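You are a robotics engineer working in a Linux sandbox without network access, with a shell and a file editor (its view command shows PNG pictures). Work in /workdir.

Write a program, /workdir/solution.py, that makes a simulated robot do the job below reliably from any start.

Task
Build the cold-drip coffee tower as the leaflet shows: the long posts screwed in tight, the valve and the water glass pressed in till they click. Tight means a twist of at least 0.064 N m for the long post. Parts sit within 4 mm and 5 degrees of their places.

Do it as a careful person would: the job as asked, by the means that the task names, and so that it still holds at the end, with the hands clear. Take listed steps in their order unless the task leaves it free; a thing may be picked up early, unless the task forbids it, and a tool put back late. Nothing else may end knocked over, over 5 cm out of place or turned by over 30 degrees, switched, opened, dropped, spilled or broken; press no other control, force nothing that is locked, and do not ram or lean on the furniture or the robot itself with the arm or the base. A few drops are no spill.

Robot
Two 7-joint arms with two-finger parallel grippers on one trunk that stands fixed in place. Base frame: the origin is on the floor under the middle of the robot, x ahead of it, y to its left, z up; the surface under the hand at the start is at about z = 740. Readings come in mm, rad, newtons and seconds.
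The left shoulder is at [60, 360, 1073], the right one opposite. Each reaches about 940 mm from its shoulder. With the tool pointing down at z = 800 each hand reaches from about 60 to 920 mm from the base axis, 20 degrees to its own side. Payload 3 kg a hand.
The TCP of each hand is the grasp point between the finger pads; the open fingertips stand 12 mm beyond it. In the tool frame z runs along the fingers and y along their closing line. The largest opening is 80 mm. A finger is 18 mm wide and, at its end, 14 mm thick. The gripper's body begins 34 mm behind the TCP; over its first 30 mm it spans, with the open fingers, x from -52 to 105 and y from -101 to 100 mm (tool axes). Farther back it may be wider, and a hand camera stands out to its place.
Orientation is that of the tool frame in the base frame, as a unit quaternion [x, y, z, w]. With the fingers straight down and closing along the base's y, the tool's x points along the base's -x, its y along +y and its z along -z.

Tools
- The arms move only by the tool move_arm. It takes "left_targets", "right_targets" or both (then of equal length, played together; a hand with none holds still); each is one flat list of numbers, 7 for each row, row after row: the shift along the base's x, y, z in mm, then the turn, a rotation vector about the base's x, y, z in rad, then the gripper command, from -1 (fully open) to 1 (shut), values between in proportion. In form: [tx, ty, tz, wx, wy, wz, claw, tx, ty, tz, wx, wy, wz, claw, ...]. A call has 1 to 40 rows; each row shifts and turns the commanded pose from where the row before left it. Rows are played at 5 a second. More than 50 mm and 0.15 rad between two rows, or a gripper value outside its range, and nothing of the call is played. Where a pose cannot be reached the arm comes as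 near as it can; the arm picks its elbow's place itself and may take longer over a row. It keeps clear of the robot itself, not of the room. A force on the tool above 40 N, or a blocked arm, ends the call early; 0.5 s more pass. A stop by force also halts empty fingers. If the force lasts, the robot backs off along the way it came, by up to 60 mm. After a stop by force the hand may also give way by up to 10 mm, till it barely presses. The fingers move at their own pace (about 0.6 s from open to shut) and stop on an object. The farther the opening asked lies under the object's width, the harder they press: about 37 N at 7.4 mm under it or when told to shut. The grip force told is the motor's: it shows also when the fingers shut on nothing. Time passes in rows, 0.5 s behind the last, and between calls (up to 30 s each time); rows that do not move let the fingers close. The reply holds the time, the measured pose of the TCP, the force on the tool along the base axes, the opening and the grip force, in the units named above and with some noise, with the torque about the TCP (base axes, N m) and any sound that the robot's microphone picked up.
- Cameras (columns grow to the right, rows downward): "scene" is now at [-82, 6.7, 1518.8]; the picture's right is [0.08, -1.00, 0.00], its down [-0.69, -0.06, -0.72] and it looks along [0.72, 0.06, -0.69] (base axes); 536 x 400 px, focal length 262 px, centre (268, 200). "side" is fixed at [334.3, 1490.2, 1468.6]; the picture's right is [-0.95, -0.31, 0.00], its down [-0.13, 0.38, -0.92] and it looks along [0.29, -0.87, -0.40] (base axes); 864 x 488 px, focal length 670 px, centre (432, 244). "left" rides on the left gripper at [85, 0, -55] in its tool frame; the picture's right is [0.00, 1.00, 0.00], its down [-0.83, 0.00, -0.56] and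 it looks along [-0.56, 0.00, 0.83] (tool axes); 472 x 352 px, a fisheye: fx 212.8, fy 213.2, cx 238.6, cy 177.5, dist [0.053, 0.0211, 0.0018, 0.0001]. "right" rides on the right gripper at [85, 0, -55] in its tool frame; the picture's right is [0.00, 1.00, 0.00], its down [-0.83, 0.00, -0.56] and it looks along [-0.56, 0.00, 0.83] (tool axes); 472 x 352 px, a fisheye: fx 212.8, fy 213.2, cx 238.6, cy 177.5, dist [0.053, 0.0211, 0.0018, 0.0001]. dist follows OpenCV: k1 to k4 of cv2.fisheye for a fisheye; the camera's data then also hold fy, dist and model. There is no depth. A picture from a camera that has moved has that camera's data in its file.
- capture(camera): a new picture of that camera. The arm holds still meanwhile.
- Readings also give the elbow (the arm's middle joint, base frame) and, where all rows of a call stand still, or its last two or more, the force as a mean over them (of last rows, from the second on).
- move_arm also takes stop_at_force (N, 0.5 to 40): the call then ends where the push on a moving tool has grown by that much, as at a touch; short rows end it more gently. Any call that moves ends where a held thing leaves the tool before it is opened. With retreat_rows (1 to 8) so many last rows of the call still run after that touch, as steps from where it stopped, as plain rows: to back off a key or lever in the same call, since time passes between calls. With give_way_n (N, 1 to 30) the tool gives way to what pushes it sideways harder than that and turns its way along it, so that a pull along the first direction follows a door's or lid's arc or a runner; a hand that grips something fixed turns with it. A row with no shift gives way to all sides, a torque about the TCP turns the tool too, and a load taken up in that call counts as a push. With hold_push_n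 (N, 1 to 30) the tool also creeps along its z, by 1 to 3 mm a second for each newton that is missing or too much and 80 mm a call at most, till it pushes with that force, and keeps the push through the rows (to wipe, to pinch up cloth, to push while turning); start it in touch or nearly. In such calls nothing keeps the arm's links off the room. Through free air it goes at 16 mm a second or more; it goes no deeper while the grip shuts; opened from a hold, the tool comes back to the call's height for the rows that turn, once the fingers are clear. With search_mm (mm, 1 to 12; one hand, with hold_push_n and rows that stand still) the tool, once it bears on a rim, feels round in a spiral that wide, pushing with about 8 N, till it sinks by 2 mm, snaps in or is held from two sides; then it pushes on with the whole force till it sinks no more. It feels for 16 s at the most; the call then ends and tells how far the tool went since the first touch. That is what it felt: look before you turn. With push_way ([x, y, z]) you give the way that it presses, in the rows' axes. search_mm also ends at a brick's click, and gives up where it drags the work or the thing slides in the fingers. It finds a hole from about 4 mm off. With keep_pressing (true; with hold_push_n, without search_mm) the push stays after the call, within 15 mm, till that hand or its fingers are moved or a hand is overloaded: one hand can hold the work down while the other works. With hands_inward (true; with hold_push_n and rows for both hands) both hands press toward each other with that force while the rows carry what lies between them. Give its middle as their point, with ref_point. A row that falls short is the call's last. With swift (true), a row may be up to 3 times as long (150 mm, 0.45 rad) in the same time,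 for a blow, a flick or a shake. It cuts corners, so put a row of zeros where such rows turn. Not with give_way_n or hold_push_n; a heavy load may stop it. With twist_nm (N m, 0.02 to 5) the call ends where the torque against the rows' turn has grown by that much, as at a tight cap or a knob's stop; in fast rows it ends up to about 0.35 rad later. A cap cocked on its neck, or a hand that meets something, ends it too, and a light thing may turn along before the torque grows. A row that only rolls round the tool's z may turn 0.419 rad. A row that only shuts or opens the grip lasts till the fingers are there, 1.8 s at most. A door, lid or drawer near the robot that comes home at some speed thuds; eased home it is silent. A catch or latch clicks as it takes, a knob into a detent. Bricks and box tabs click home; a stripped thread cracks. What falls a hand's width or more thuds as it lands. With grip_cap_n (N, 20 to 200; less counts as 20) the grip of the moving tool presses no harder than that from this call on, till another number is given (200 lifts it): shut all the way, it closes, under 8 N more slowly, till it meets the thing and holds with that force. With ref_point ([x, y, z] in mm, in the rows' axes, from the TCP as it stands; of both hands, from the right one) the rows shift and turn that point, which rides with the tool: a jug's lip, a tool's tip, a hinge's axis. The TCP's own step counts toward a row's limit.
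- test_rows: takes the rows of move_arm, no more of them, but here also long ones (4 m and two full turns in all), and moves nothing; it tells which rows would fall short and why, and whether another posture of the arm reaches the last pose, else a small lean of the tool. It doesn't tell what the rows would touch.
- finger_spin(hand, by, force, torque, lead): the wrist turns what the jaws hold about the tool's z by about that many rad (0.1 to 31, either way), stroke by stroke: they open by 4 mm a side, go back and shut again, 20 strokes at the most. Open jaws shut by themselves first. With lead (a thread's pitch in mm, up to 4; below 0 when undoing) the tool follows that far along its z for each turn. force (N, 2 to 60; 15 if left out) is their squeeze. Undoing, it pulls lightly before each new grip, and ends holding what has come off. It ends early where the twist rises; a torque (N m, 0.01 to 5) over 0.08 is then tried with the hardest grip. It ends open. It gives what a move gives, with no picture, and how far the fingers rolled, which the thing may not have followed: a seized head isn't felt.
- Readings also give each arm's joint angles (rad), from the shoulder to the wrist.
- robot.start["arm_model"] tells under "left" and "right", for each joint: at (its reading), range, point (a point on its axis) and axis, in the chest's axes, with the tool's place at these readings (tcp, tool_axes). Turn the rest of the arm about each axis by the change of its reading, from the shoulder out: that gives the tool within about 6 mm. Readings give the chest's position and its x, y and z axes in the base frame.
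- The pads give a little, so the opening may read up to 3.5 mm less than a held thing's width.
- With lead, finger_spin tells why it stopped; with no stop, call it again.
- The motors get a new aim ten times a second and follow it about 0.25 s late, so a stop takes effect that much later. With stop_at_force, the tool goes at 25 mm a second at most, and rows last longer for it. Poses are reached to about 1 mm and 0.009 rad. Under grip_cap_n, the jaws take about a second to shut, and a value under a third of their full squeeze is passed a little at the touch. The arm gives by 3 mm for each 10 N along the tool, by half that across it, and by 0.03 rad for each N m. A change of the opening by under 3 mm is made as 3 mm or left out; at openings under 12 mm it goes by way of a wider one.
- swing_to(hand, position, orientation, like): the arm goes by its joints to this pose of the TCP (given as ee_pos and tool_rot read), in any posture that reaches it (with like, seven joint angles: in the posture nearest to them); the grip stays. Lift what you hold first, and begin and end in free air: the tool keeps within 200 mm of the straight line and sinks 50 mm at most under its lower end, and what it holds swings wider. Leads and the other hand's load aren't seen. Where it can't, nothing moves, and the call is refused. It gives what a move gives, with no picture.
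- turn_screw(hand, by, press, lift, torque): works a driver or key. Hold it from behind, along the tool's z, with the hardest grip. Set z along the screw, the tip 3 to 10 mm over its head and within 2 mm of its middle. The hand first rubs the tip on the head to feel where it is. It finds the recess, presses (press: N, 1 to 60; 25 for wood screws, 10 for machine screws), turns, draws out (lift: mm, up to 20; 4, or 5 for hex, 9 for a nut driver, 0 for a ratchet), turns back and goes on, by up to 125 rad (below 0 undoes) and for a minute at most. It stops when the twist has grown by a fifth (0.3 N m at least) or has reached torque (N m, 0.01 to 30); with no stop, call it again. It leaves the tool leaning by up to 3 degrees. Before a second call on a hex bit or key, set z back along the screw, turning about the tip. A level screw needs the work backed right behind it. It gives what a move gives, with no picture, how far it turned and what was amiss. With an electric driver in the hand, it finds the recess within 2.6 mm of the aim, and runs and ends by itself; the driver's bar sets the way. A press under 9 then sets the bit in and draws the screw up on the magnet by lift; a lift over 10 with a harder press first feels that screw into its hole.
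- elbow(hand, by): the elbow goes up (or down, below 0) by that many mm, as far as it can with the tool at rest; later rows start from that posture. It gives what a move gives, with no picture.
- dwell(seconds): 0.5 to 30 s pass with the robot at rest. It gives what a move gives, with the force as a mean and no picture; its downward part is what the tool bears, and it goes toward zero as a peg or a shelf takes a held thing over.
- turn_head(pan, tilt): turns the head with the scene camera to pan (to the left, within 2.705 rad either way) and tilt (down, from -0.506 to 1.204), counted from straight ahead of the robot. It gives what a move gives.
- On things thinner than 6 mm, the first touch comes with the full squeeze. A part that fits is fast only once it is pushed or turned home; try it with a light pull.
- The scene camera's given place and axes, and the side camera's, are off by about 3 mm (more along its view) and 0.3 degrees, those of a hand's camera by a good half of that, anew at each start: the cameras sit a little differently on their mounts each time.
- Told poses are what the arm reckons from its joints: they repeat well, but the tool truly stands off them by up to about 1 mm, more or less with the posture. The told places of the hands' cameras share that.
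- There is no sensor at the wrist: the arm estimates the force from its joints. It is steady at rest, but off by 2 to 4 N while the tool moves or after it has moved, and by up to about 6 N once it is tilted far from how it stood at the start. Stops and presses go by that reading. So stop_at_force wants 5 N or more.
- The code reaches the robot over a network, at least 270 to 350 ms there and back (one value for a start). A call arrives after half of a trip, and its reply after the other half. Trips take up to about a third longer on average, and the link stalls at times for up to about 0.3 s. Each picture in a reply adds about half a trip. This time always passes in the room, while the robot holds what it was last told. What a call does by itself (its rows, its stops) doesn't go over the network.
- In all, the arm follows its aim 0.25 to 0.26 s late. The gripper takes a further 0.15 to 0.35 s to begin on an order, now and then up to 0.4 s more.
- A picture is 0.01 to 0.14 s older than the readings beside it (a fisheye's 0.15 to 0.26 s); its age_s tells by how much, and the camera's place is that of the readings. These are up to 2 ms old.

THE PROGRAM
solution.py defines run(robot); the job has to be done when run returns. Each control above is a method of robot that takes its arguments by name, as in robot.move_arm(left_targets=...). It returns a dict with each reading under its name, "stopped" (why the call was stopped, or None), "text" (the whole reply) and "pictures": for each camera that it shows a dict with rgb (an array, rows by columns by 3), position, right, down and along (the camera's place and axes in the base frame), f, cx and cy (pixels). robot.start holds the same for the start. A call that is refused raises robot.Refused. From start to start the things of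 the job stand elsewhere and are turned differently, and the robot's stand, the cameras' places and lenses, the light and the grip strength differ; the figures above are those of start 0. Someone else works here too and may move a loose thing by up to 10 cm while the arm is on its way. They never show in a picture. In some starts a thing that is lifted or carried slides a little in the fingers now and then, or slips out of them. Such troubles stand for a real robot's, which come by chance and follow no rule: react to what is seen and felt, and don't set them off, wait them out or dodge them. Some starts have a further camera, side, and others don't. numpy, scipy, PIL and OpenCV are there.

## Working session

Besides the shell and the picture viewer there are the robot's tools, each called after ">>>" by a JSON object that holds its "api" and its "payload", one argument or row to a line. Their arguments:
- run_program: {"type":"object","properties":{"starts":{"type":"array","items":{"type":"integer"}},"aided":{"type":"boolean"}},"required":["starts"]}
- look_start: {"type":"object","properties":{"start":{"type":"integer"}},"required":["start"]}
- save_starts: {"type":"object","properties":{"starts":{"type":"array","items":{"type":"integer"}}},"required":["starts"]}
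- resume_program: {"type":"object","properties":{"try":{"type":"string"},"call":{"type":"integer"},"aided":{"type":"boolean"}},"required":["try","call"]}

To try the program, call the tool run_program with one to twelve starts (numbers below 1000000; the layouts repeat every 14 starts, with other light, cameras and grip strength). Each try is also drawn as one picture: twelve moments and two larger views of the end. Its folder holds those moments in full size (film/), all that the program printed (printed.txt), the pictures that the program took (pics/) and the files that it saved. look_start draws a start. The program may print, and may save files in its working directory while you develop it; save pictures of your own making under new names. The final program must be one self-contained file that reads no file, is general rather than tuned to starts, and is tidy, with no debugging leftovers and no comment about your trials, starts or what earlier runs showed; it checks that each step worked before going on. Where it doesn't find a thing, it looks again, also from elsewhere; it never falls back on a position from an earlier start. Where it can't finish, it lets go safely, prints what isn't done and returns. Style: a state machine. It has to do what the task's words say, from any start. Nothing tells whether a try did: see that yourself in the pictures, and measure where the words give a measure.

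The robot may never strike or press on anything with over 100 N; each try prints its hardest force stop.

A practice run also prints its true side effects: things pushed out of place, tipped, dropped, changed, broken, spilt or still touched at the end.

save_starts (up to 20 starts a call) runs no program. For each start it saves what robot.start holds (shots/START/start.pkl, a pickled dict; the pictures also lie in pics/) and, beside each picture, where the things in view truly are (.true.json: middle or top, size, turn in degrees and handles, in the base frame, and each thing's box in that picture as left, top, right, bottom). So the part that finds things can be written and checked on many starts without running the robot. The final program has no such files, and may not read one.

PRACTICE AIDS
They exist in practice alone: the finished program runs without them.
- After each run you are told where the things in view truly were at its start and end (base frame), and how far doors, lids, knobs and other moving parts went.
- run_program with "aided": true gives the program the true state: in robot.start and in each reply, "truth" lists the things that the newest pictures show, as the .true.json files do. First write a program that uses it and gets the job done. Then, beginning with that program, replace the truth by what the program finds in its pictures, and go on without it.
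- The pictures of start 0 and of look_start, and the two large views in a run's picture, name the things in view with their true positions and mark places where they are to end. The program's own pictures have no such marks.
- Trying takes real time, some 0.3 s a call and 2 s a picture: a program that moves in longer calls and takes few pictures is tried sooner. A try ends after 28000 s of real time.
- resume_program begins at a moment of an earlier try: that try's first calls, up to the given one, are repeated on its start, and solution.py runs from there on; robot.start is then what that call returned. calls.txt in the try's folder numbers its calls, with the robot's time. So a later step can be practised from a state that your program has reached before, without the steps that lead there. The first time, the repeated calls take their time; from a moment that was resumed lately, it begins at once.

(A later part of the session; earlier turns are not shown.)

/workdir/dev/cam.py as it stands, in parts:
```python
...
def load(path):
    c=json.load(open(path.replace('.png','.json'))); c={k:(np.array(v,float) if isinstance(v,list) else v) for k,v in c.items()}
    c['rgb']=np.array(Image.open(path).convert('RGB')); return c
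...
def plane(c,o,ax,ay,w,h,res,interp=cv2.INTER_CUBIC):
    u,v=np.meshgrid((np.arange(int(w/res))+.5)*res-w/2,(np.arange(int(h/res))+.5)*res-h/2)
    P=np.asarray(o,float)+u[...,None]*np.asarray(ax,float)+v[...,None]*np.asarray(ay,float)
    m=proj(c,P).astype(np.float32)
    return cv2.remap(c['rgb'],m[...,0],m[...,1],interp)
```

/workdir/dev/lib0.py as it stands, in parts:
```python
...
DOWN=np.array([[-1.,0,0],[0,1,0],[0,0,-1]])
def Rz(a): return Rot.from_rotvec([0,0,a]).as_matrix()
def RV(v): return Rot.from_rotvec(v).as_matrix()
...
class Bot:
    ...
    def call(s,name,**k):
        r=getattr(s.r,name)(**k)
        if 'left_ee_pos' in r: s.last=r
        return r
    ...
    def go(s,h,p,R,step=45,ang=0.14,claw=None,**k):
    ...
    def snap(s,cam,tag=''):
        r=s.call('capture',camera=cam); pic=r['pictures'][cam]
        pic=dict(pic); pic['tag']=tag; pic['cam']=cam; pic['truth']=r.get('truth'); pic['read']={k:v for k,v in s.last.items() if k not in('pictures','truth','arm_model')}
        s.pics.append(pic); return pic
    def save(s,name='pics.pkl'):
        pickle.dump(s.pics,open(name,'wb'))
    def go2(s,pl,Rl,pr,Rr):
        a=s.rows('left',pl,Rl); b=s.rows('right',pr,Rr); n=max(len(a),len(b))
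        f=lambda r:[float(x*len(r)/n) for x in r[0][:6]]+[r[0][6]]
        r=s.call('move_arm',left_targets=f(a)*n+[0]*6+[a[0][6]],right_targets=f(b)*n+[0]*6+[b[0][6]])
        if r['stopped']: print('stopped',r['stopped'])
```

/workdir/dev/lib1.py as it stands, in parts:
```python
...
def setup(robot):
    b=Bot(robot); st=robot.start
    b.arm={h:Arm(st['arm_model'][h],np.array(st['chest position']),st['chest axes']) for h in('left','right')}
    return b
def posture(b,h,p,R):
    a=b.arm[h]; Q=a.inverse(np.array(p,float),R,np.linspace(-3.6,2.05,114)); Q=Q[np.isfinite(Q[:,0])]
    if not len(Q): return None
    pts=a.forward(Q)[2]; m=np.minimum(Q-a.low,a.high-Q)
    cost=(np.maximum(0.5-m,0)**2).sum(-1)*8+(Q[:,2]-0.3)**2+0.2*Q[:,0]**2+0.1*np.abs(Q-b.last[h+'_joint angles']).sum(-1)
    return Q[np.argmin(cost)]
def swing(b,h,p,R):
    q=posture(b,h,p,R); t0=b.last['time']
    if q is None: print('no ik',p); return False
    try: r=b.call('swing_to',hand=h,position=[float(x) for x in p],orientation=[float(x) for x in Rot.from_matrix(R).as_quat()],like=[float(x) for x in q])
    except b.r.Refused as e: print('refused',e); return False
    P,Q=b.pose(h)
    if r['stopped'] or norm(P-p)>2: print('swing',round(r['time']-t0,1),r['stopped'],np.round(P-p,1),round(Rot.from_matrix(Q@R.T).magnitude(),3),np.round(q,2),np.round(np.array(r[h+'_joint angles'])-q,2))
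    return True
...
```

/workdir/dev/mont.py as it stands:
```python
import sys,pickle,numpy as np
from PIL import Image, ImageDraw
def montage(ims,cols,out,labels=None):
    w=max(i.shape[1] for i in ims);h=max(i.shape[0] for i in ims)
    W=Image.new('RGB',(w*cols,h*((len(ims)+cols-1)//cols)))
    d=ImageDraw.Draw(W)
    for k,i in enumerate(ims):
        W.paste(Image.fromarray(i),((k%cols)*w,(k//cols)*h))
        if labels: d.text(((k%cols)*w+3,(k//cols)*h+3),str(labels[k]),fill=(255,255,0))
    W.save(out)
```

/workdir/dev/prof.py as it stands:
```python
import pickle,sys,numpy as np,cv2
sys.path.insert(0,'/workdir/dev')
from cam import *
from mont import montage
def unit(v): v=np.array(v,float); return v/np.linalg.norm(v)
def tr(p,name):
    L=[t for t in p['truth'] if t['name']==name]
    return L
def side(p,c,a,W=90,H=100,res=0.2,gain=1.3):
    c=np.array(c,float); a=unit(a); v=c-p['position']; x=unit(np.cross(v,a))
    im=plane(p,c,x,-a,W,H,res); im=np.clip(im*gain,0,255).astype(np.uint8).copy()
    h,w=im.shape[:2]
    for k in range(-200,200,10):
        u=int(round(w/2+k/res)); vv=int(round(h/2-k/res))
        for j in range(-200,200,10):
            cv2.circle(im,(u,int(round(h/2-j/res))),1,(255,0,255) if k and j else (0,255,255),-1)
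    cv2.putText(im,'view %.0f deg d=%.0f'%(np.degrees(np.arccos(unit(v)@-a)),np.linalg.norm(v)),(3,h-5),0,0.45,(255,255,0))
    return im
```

View /workdir/v/a.png

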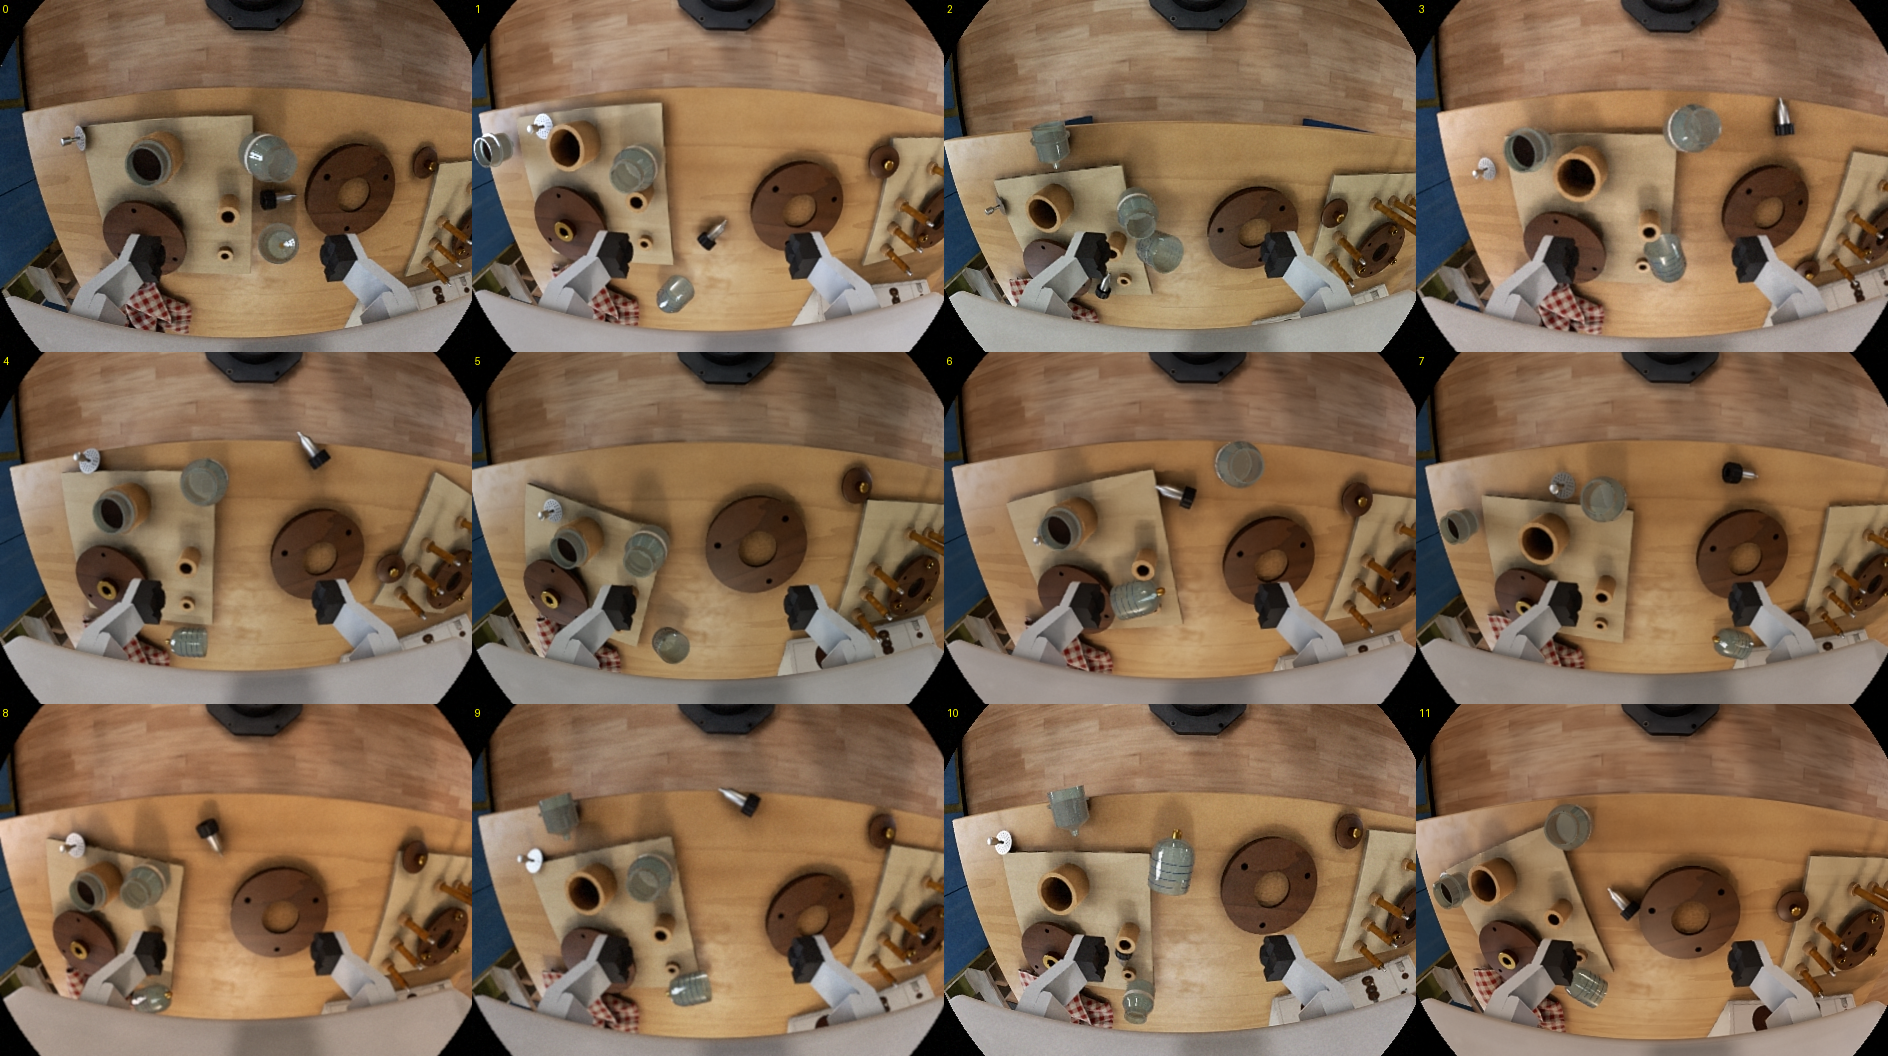

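View /workdir/v/b.png

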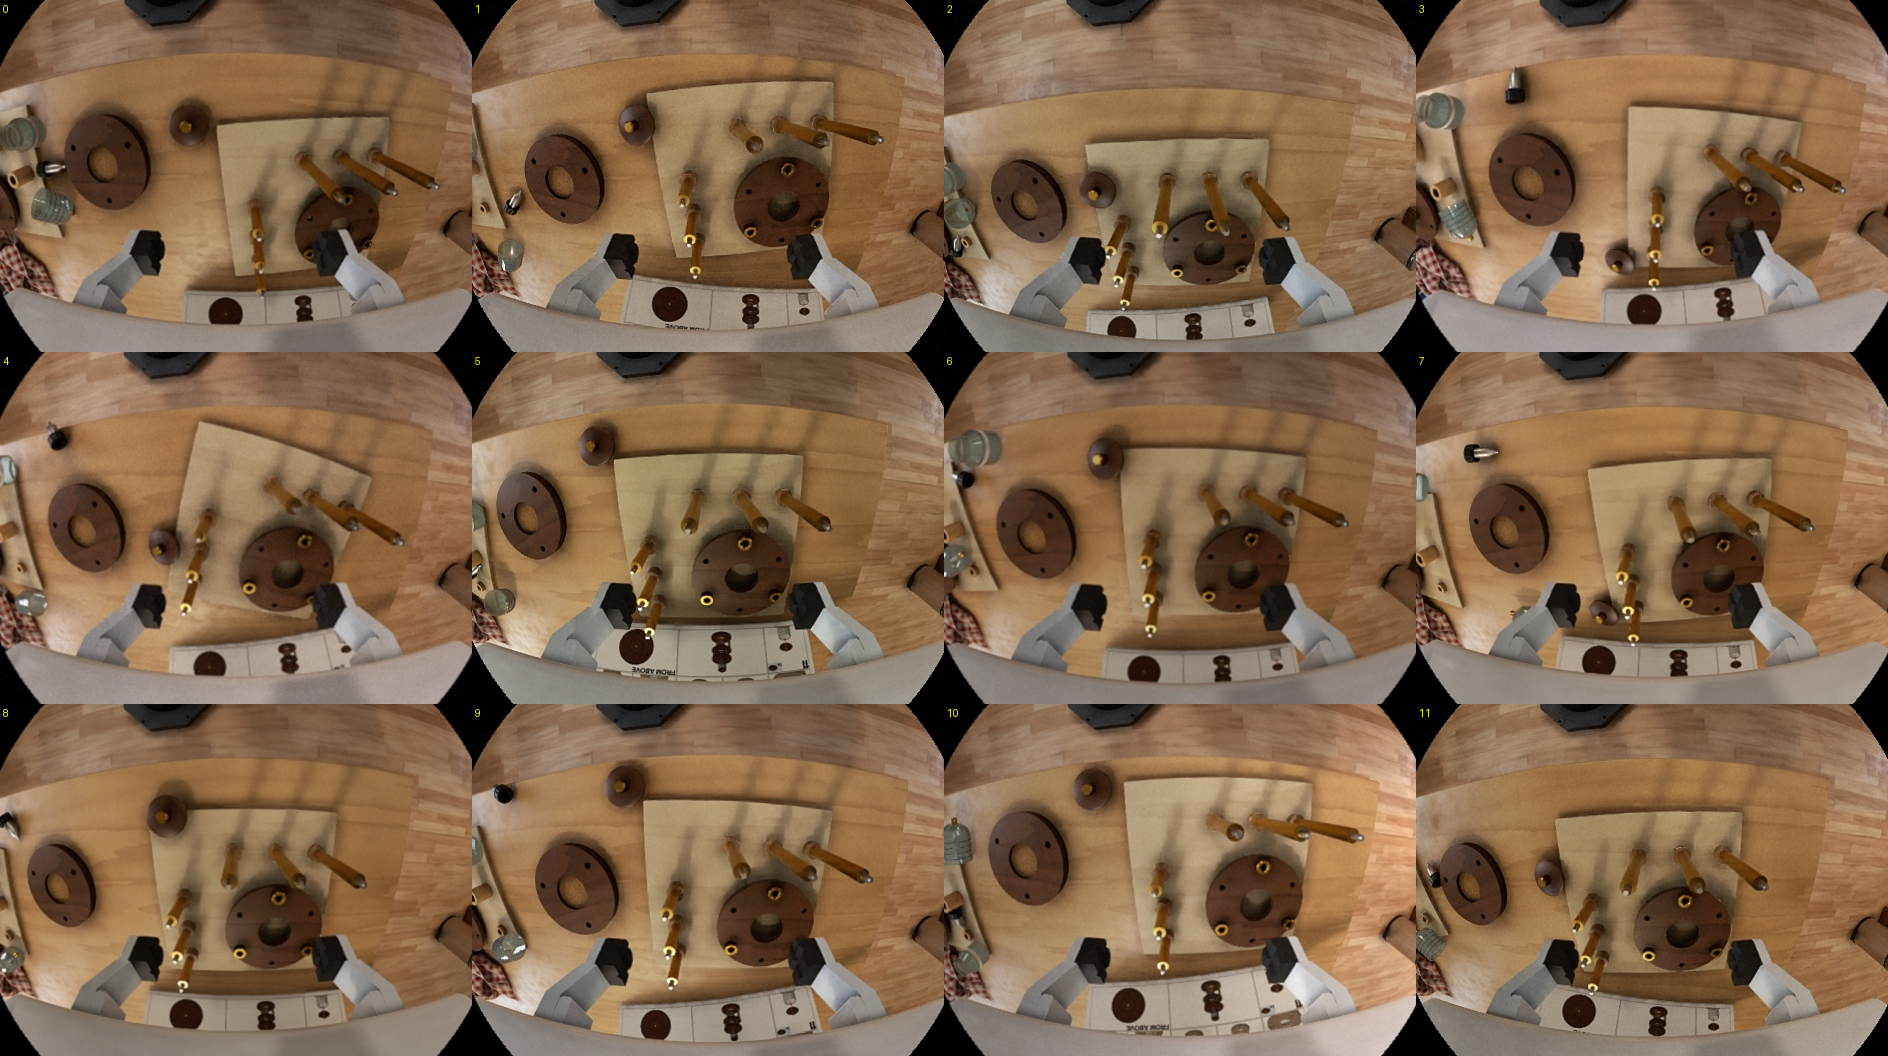

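```bash
cd /workdir && cat dev/e3.py | head -40; python3 -c "
import sys; sys.path.insert(0,'dev')
from prof import *
L=lambda r:pickle.load(open('runs/%s/pics.pkl'%r,'rb'))
A,B,C,D,E,F=L('008_start1'),L('008_start10'),L('008_start9'),L('008_start6'),L('003_start0'),L('004_start0')
c=lambda p,n:tr(p,n)[0]['centre']
def ax(az,t): a=np.radians(az);t=np.radians(t); return [np.sin(t)*np.cos(a),np.sin(t)*np.sin(a),np.cos(t)]
ims=[side(B[2],c(B[2],'water glass'),ax(-10,90)),side(B[7],c(B[7],'grounds cup'),ax(180,80)),side(C[2],c(C[2],'drip valve'),ax(62,75),45*2,100),side(E[17],[640,-183,785],[0,0,1])]
montage(ims,4,'v/a.png')
print([(i,p['tag'],p['cam']) for i,p in enumerate(F)])
montage([p['rgb'] for p in E[24:27]]+[p['rgb'] for p in F if p['cam']!='side'][:9],4,'v/b.png')
"
```

```text
def run(robot):
    b=Bot(robot)
    def show(tag,r,h='left'):
        L=[l for l in r['text'].split('\n') if not l.startswith(('right' if h=='left' else 'left','chest','head','truth')) and 'elbow' not in l]
        print('##',tag,'| stopped:',r['stopped'],'|',' ; '.join(L))
    def rows(h,n,d,w=(0,0,0),**k):
        return b.call('move_arm',**{h+'_targets':(list(d)+list(w)+[b.claw[h]])*n},**k)
    def tr(name):
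        for t in b.snap('side')['truth']:
            if t['name'] in name: print('   ',t['name'],t['centre'],t['yaw'],t['tilt'])
    b.go('right',[500,-250,1000],DOWN)
    p,R=b.cam_pose([660,160,800],[0.35,0.75,-0.35],240,right=[-0.9,0.4,0]); 
    b.go('left',[600,423,1000],DOWN,claw=0)
    b.go('left',[702,423,930],DOWN)
    b.snap('left','above')
    b.go('left',[702,423,862],DOWN,step=20)
    b.snap('left','at')
    b.claw['left']=1
    show('close',rows('left',1,(0,0,0)))
    b.snap('left','closed')
    show('lift',b.go('left',[702,423,940],DOWN,step=15))
    b.snap('left','lifted')
    hole=np.array([706-31,111+53.7])
    b.go('left',[*hole,940],DOWN)
    b.snap('left','over'); tr(['long post'])
    b.go('left',[*hole,875],DOWN,step=15)
    b.snap('left','near'); tr(['long post'])
    show('touch',rows('left',10,(0,0,-2),stop_at_force=6))
    b.snap('left','touch'); tr(['long post','tower base'])
    show('search',rows('left',3,(0,0,0),hold_push_n=8,search_mm=4))
    tr(['long post','tower base'])
    for i in range(4):
        r=b.call('finger_spin',hand='left',by=6.28,lead=1.0,torque=0.08,force=20)
        show('spin',r); print({k:v for k,v in r.items() if not k.startswith(('left','right','text','truth','chest','pic'))})
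        tr(['long post','tower base'])
    b.snap('left','end')
    b.save()
[(0, 'above', 'left'), (1, 'at', 'left'), (2, 'closed', 'left'), (3, 'lifted', 'left'), (4, 'over', 'left'), (5, '', 'side'), (6, 'near', 'left'), (7, '', 'side'), (8, 'touch', 'left'), (9, '', 'side'), (10, '', 'side'), (11, '', 'side'), (12, '', 'side'), (13, '', 'side'), (14, '', 'side'), (15, 'end', 'left')]
```

View /workdir/v/a.png

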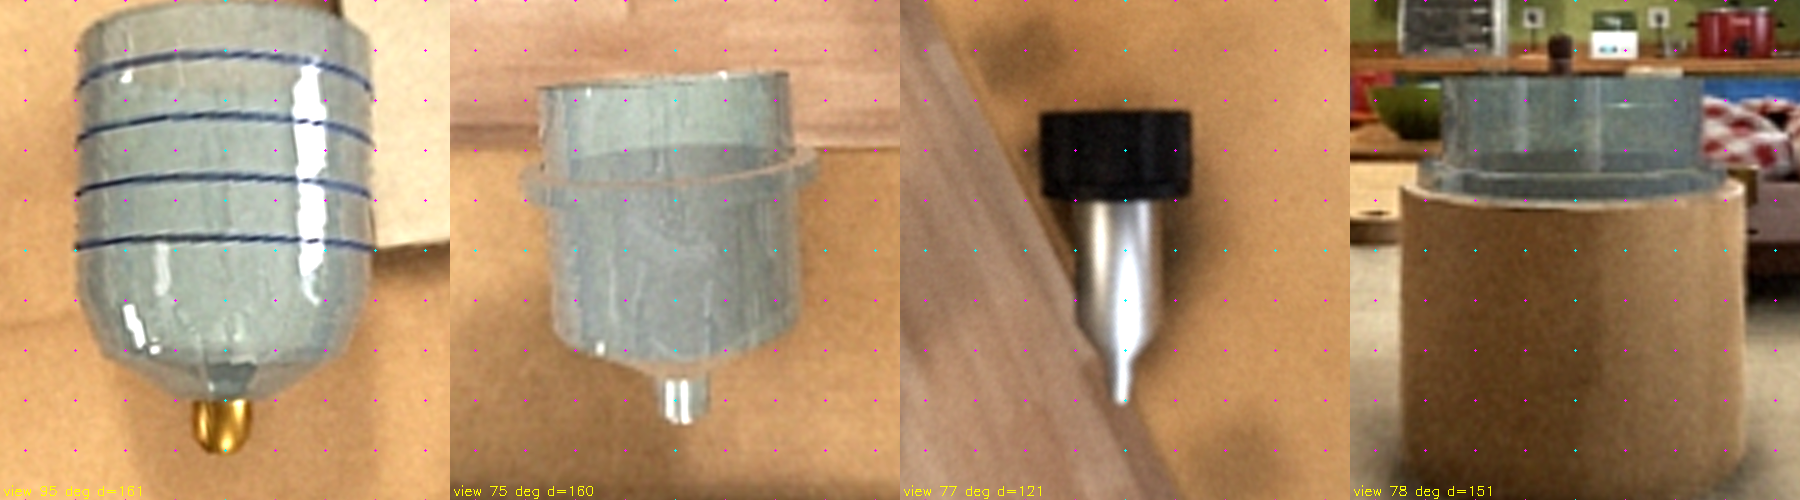

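View /workdir/v/b.png

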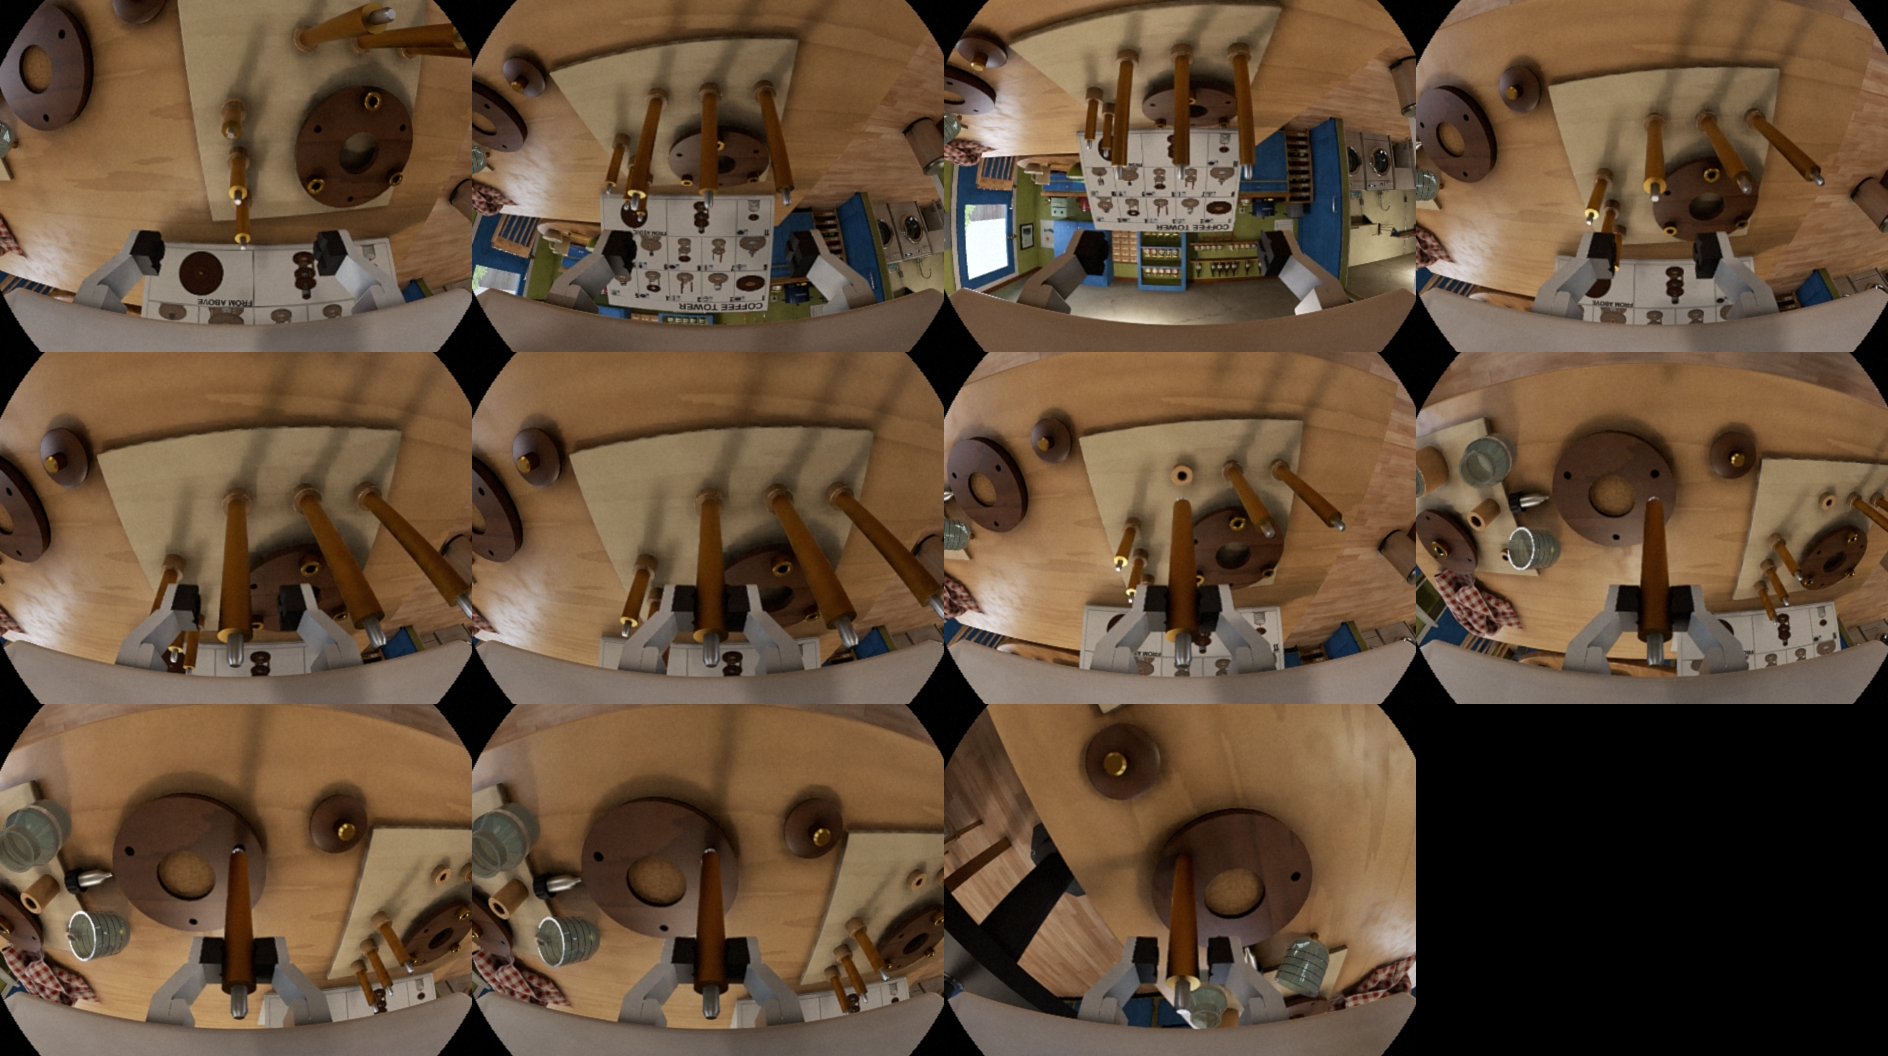

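```bash
cd /workdir && python3 -c "
import sys; sys.path.insert(0,'dev')
from prof import *
L=lambda r:pickle.load(open('runs/%s/pics.pkl'%r,'rb'))
E,F=L('003_start0'),L('004_start0')
ims=[side(E[26],[697,483,875],[0,0,1],40,50,.1),side(E[26],[697,483,765],[0,0,1],40,50,.1),side(F[2],[702,423,875],[0,0,1],40,50,.1),side(F[3],[702,423,765+78],[0,0,1],40,50,.1),
 side(F[6],[675,164.7,770],[0,0,1],40,50,.1),side(F[8],[675,164.7,770],[0,0,1],40,50,.1),side(E[24],[776,354,830],[0,0,1],40,50,.1),side(F[3],[702,423,760],[0,0,1],40,50,.1)]
montage(ims,4,'v/a.png')
def top(p,c,W=180,res=0.3):
    im=plane(p,c,[0,-1,0],[-1,0,0],W,W,res); im=np.clip(im*1.6,0,255).astype(np.uint8).copy(); h=im.shape[0]
    for k in range(-200,200,10):
        for j in range(-200,200,10): cv2.circle(im,(int(round(h/2+k/res)),int(round(h/2-j/res))),0,(255,0,255) if k and j else (0,255,255),-1)
    return im
montage([top(E[21],[706,111,758]),top(E[23],[816,497,774]),top(E[6],[785,-235,774])],3,'v/b.png')
"
```

```text
(no output)
```

View /workdir/v/a.png

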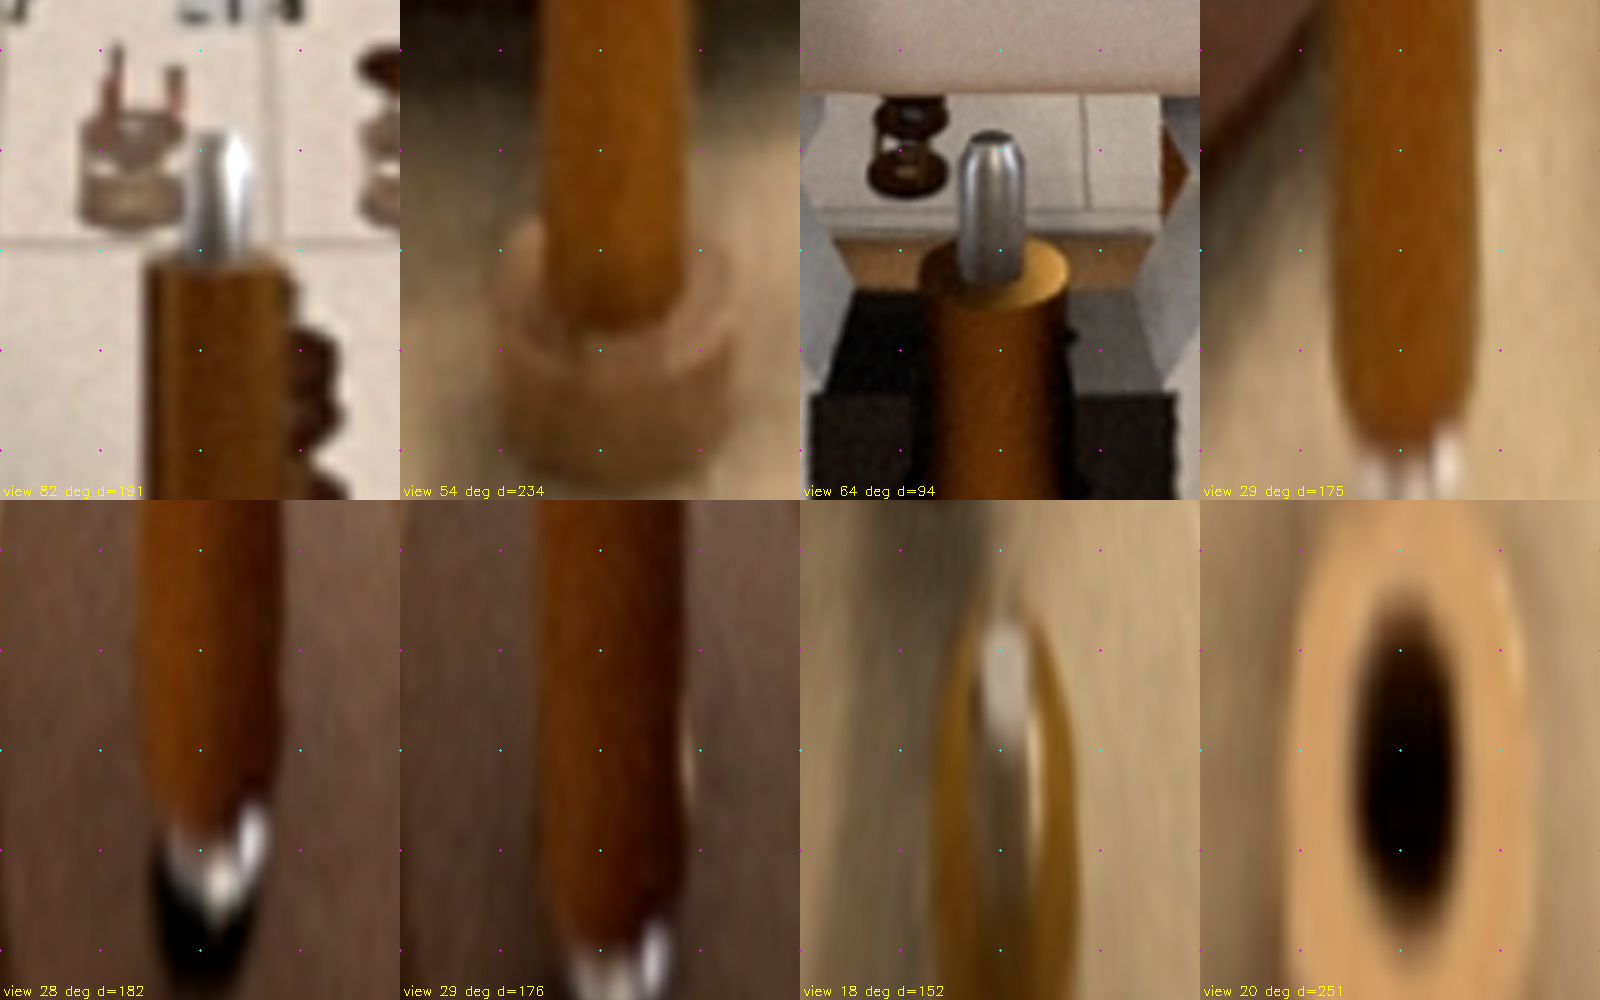

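View /workdir/v/b.png

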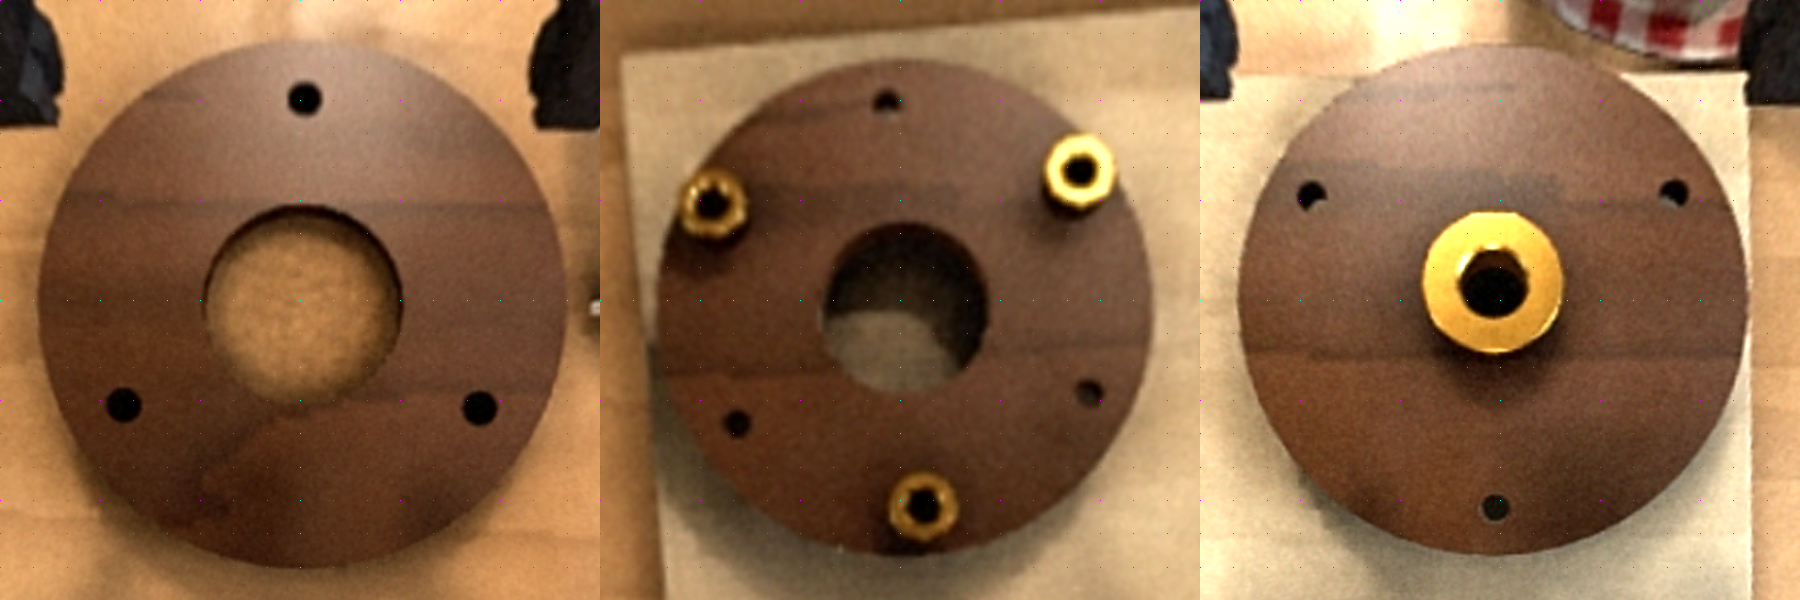

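```bash
cd /workdir
cat > dev/e7.py <<'E'
def run(robot):
    b=setup(robot)
    def things(cams):
        T={}
        for c in cams:
            try: tt=b.snap(c)['truth']
            except robot.Refused: continue
            for t in tt: T[(t['name'],tuple(t['centre']))]=t
        return list(T.values())
    b.go2([450,450,1020],DOWN,[450,-450,1020],DOWN)
    T=things(['scene','left','right'])
    def diff(tag,cams):
        N=things(cams)
        for n in N:
            same=[t for t in T if t['name']==n['name']]
            if not same: T.append(n); continue
            t=min(same,key=lambda t:norm(np.array(t['centre'])-n['centre']))
            if norm(np.array(t['centre'])-n['centre'])>3 or abs(t['tilt']-n['tilt'])>3:
                print('MOVED at',tag,round(b.last['time']),n['name'],t['centre'],t['tilt'],'->',n['centre'],n['tilt']); t.update(n)
    order=[('left','long post'),('left','cup shelf'),('left','short post'),('left','tower base'),('right','top shelf'),('left','walnut lid'),('right','drip valve'),('right','water glass'),('right','drip screen'),('right','grounds cup'),('right','coffee flask')]
    prev=None
    for h,n in order:
        c=[t for t in T if t['name']==n]
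        if not c: print('none',n); continue
        t=min(c,key=lambda t:t['centre'][0]); p=np.array(t['centre'],float); p[2]=max(p[2]+max(t['size'][2],0)/2+40,835)
        if n=='cup shelf': p[2]=850; p[0]+=30
        if n=='short post': p[2]=880
        if prev and prev!=h: swing(b,prev,[450,450 if prev=='left' else -450,1020],DOWN)
        prev=h
        r=p-b.arm[h].shoulder; az=math.atan2(r[1],r[0])
        for tilt in (0,.2,.4,.6,.8,1.0):
            R=Rz(az)@RV([0,-tilt,0])@DOWN@Rz(math.pi)
            if posture(b,h,p+[8,0,0],R) is not None and posture(b,h,[p[0]+8,p[1],960],R) is not None: break
        if not swing(b,h,[p[0],p[1],960],R): continue
        diff('above '+n,[h])
        b.go(h,p,R,step=25); b.call('dwell',seconds=2); diff('at '+n,[h])
        b.go(h,[p[0],p[1],960],R); diff('after '+n,[h])
    swing(b,prev,[450,-450,1020],DOWN); diff('end',['scene'])
    b.save()
E
cat dev/lib0.py dev/kin.py dev/lib1.py dev/e7.py > solution.py
```

```text
(no output)
```

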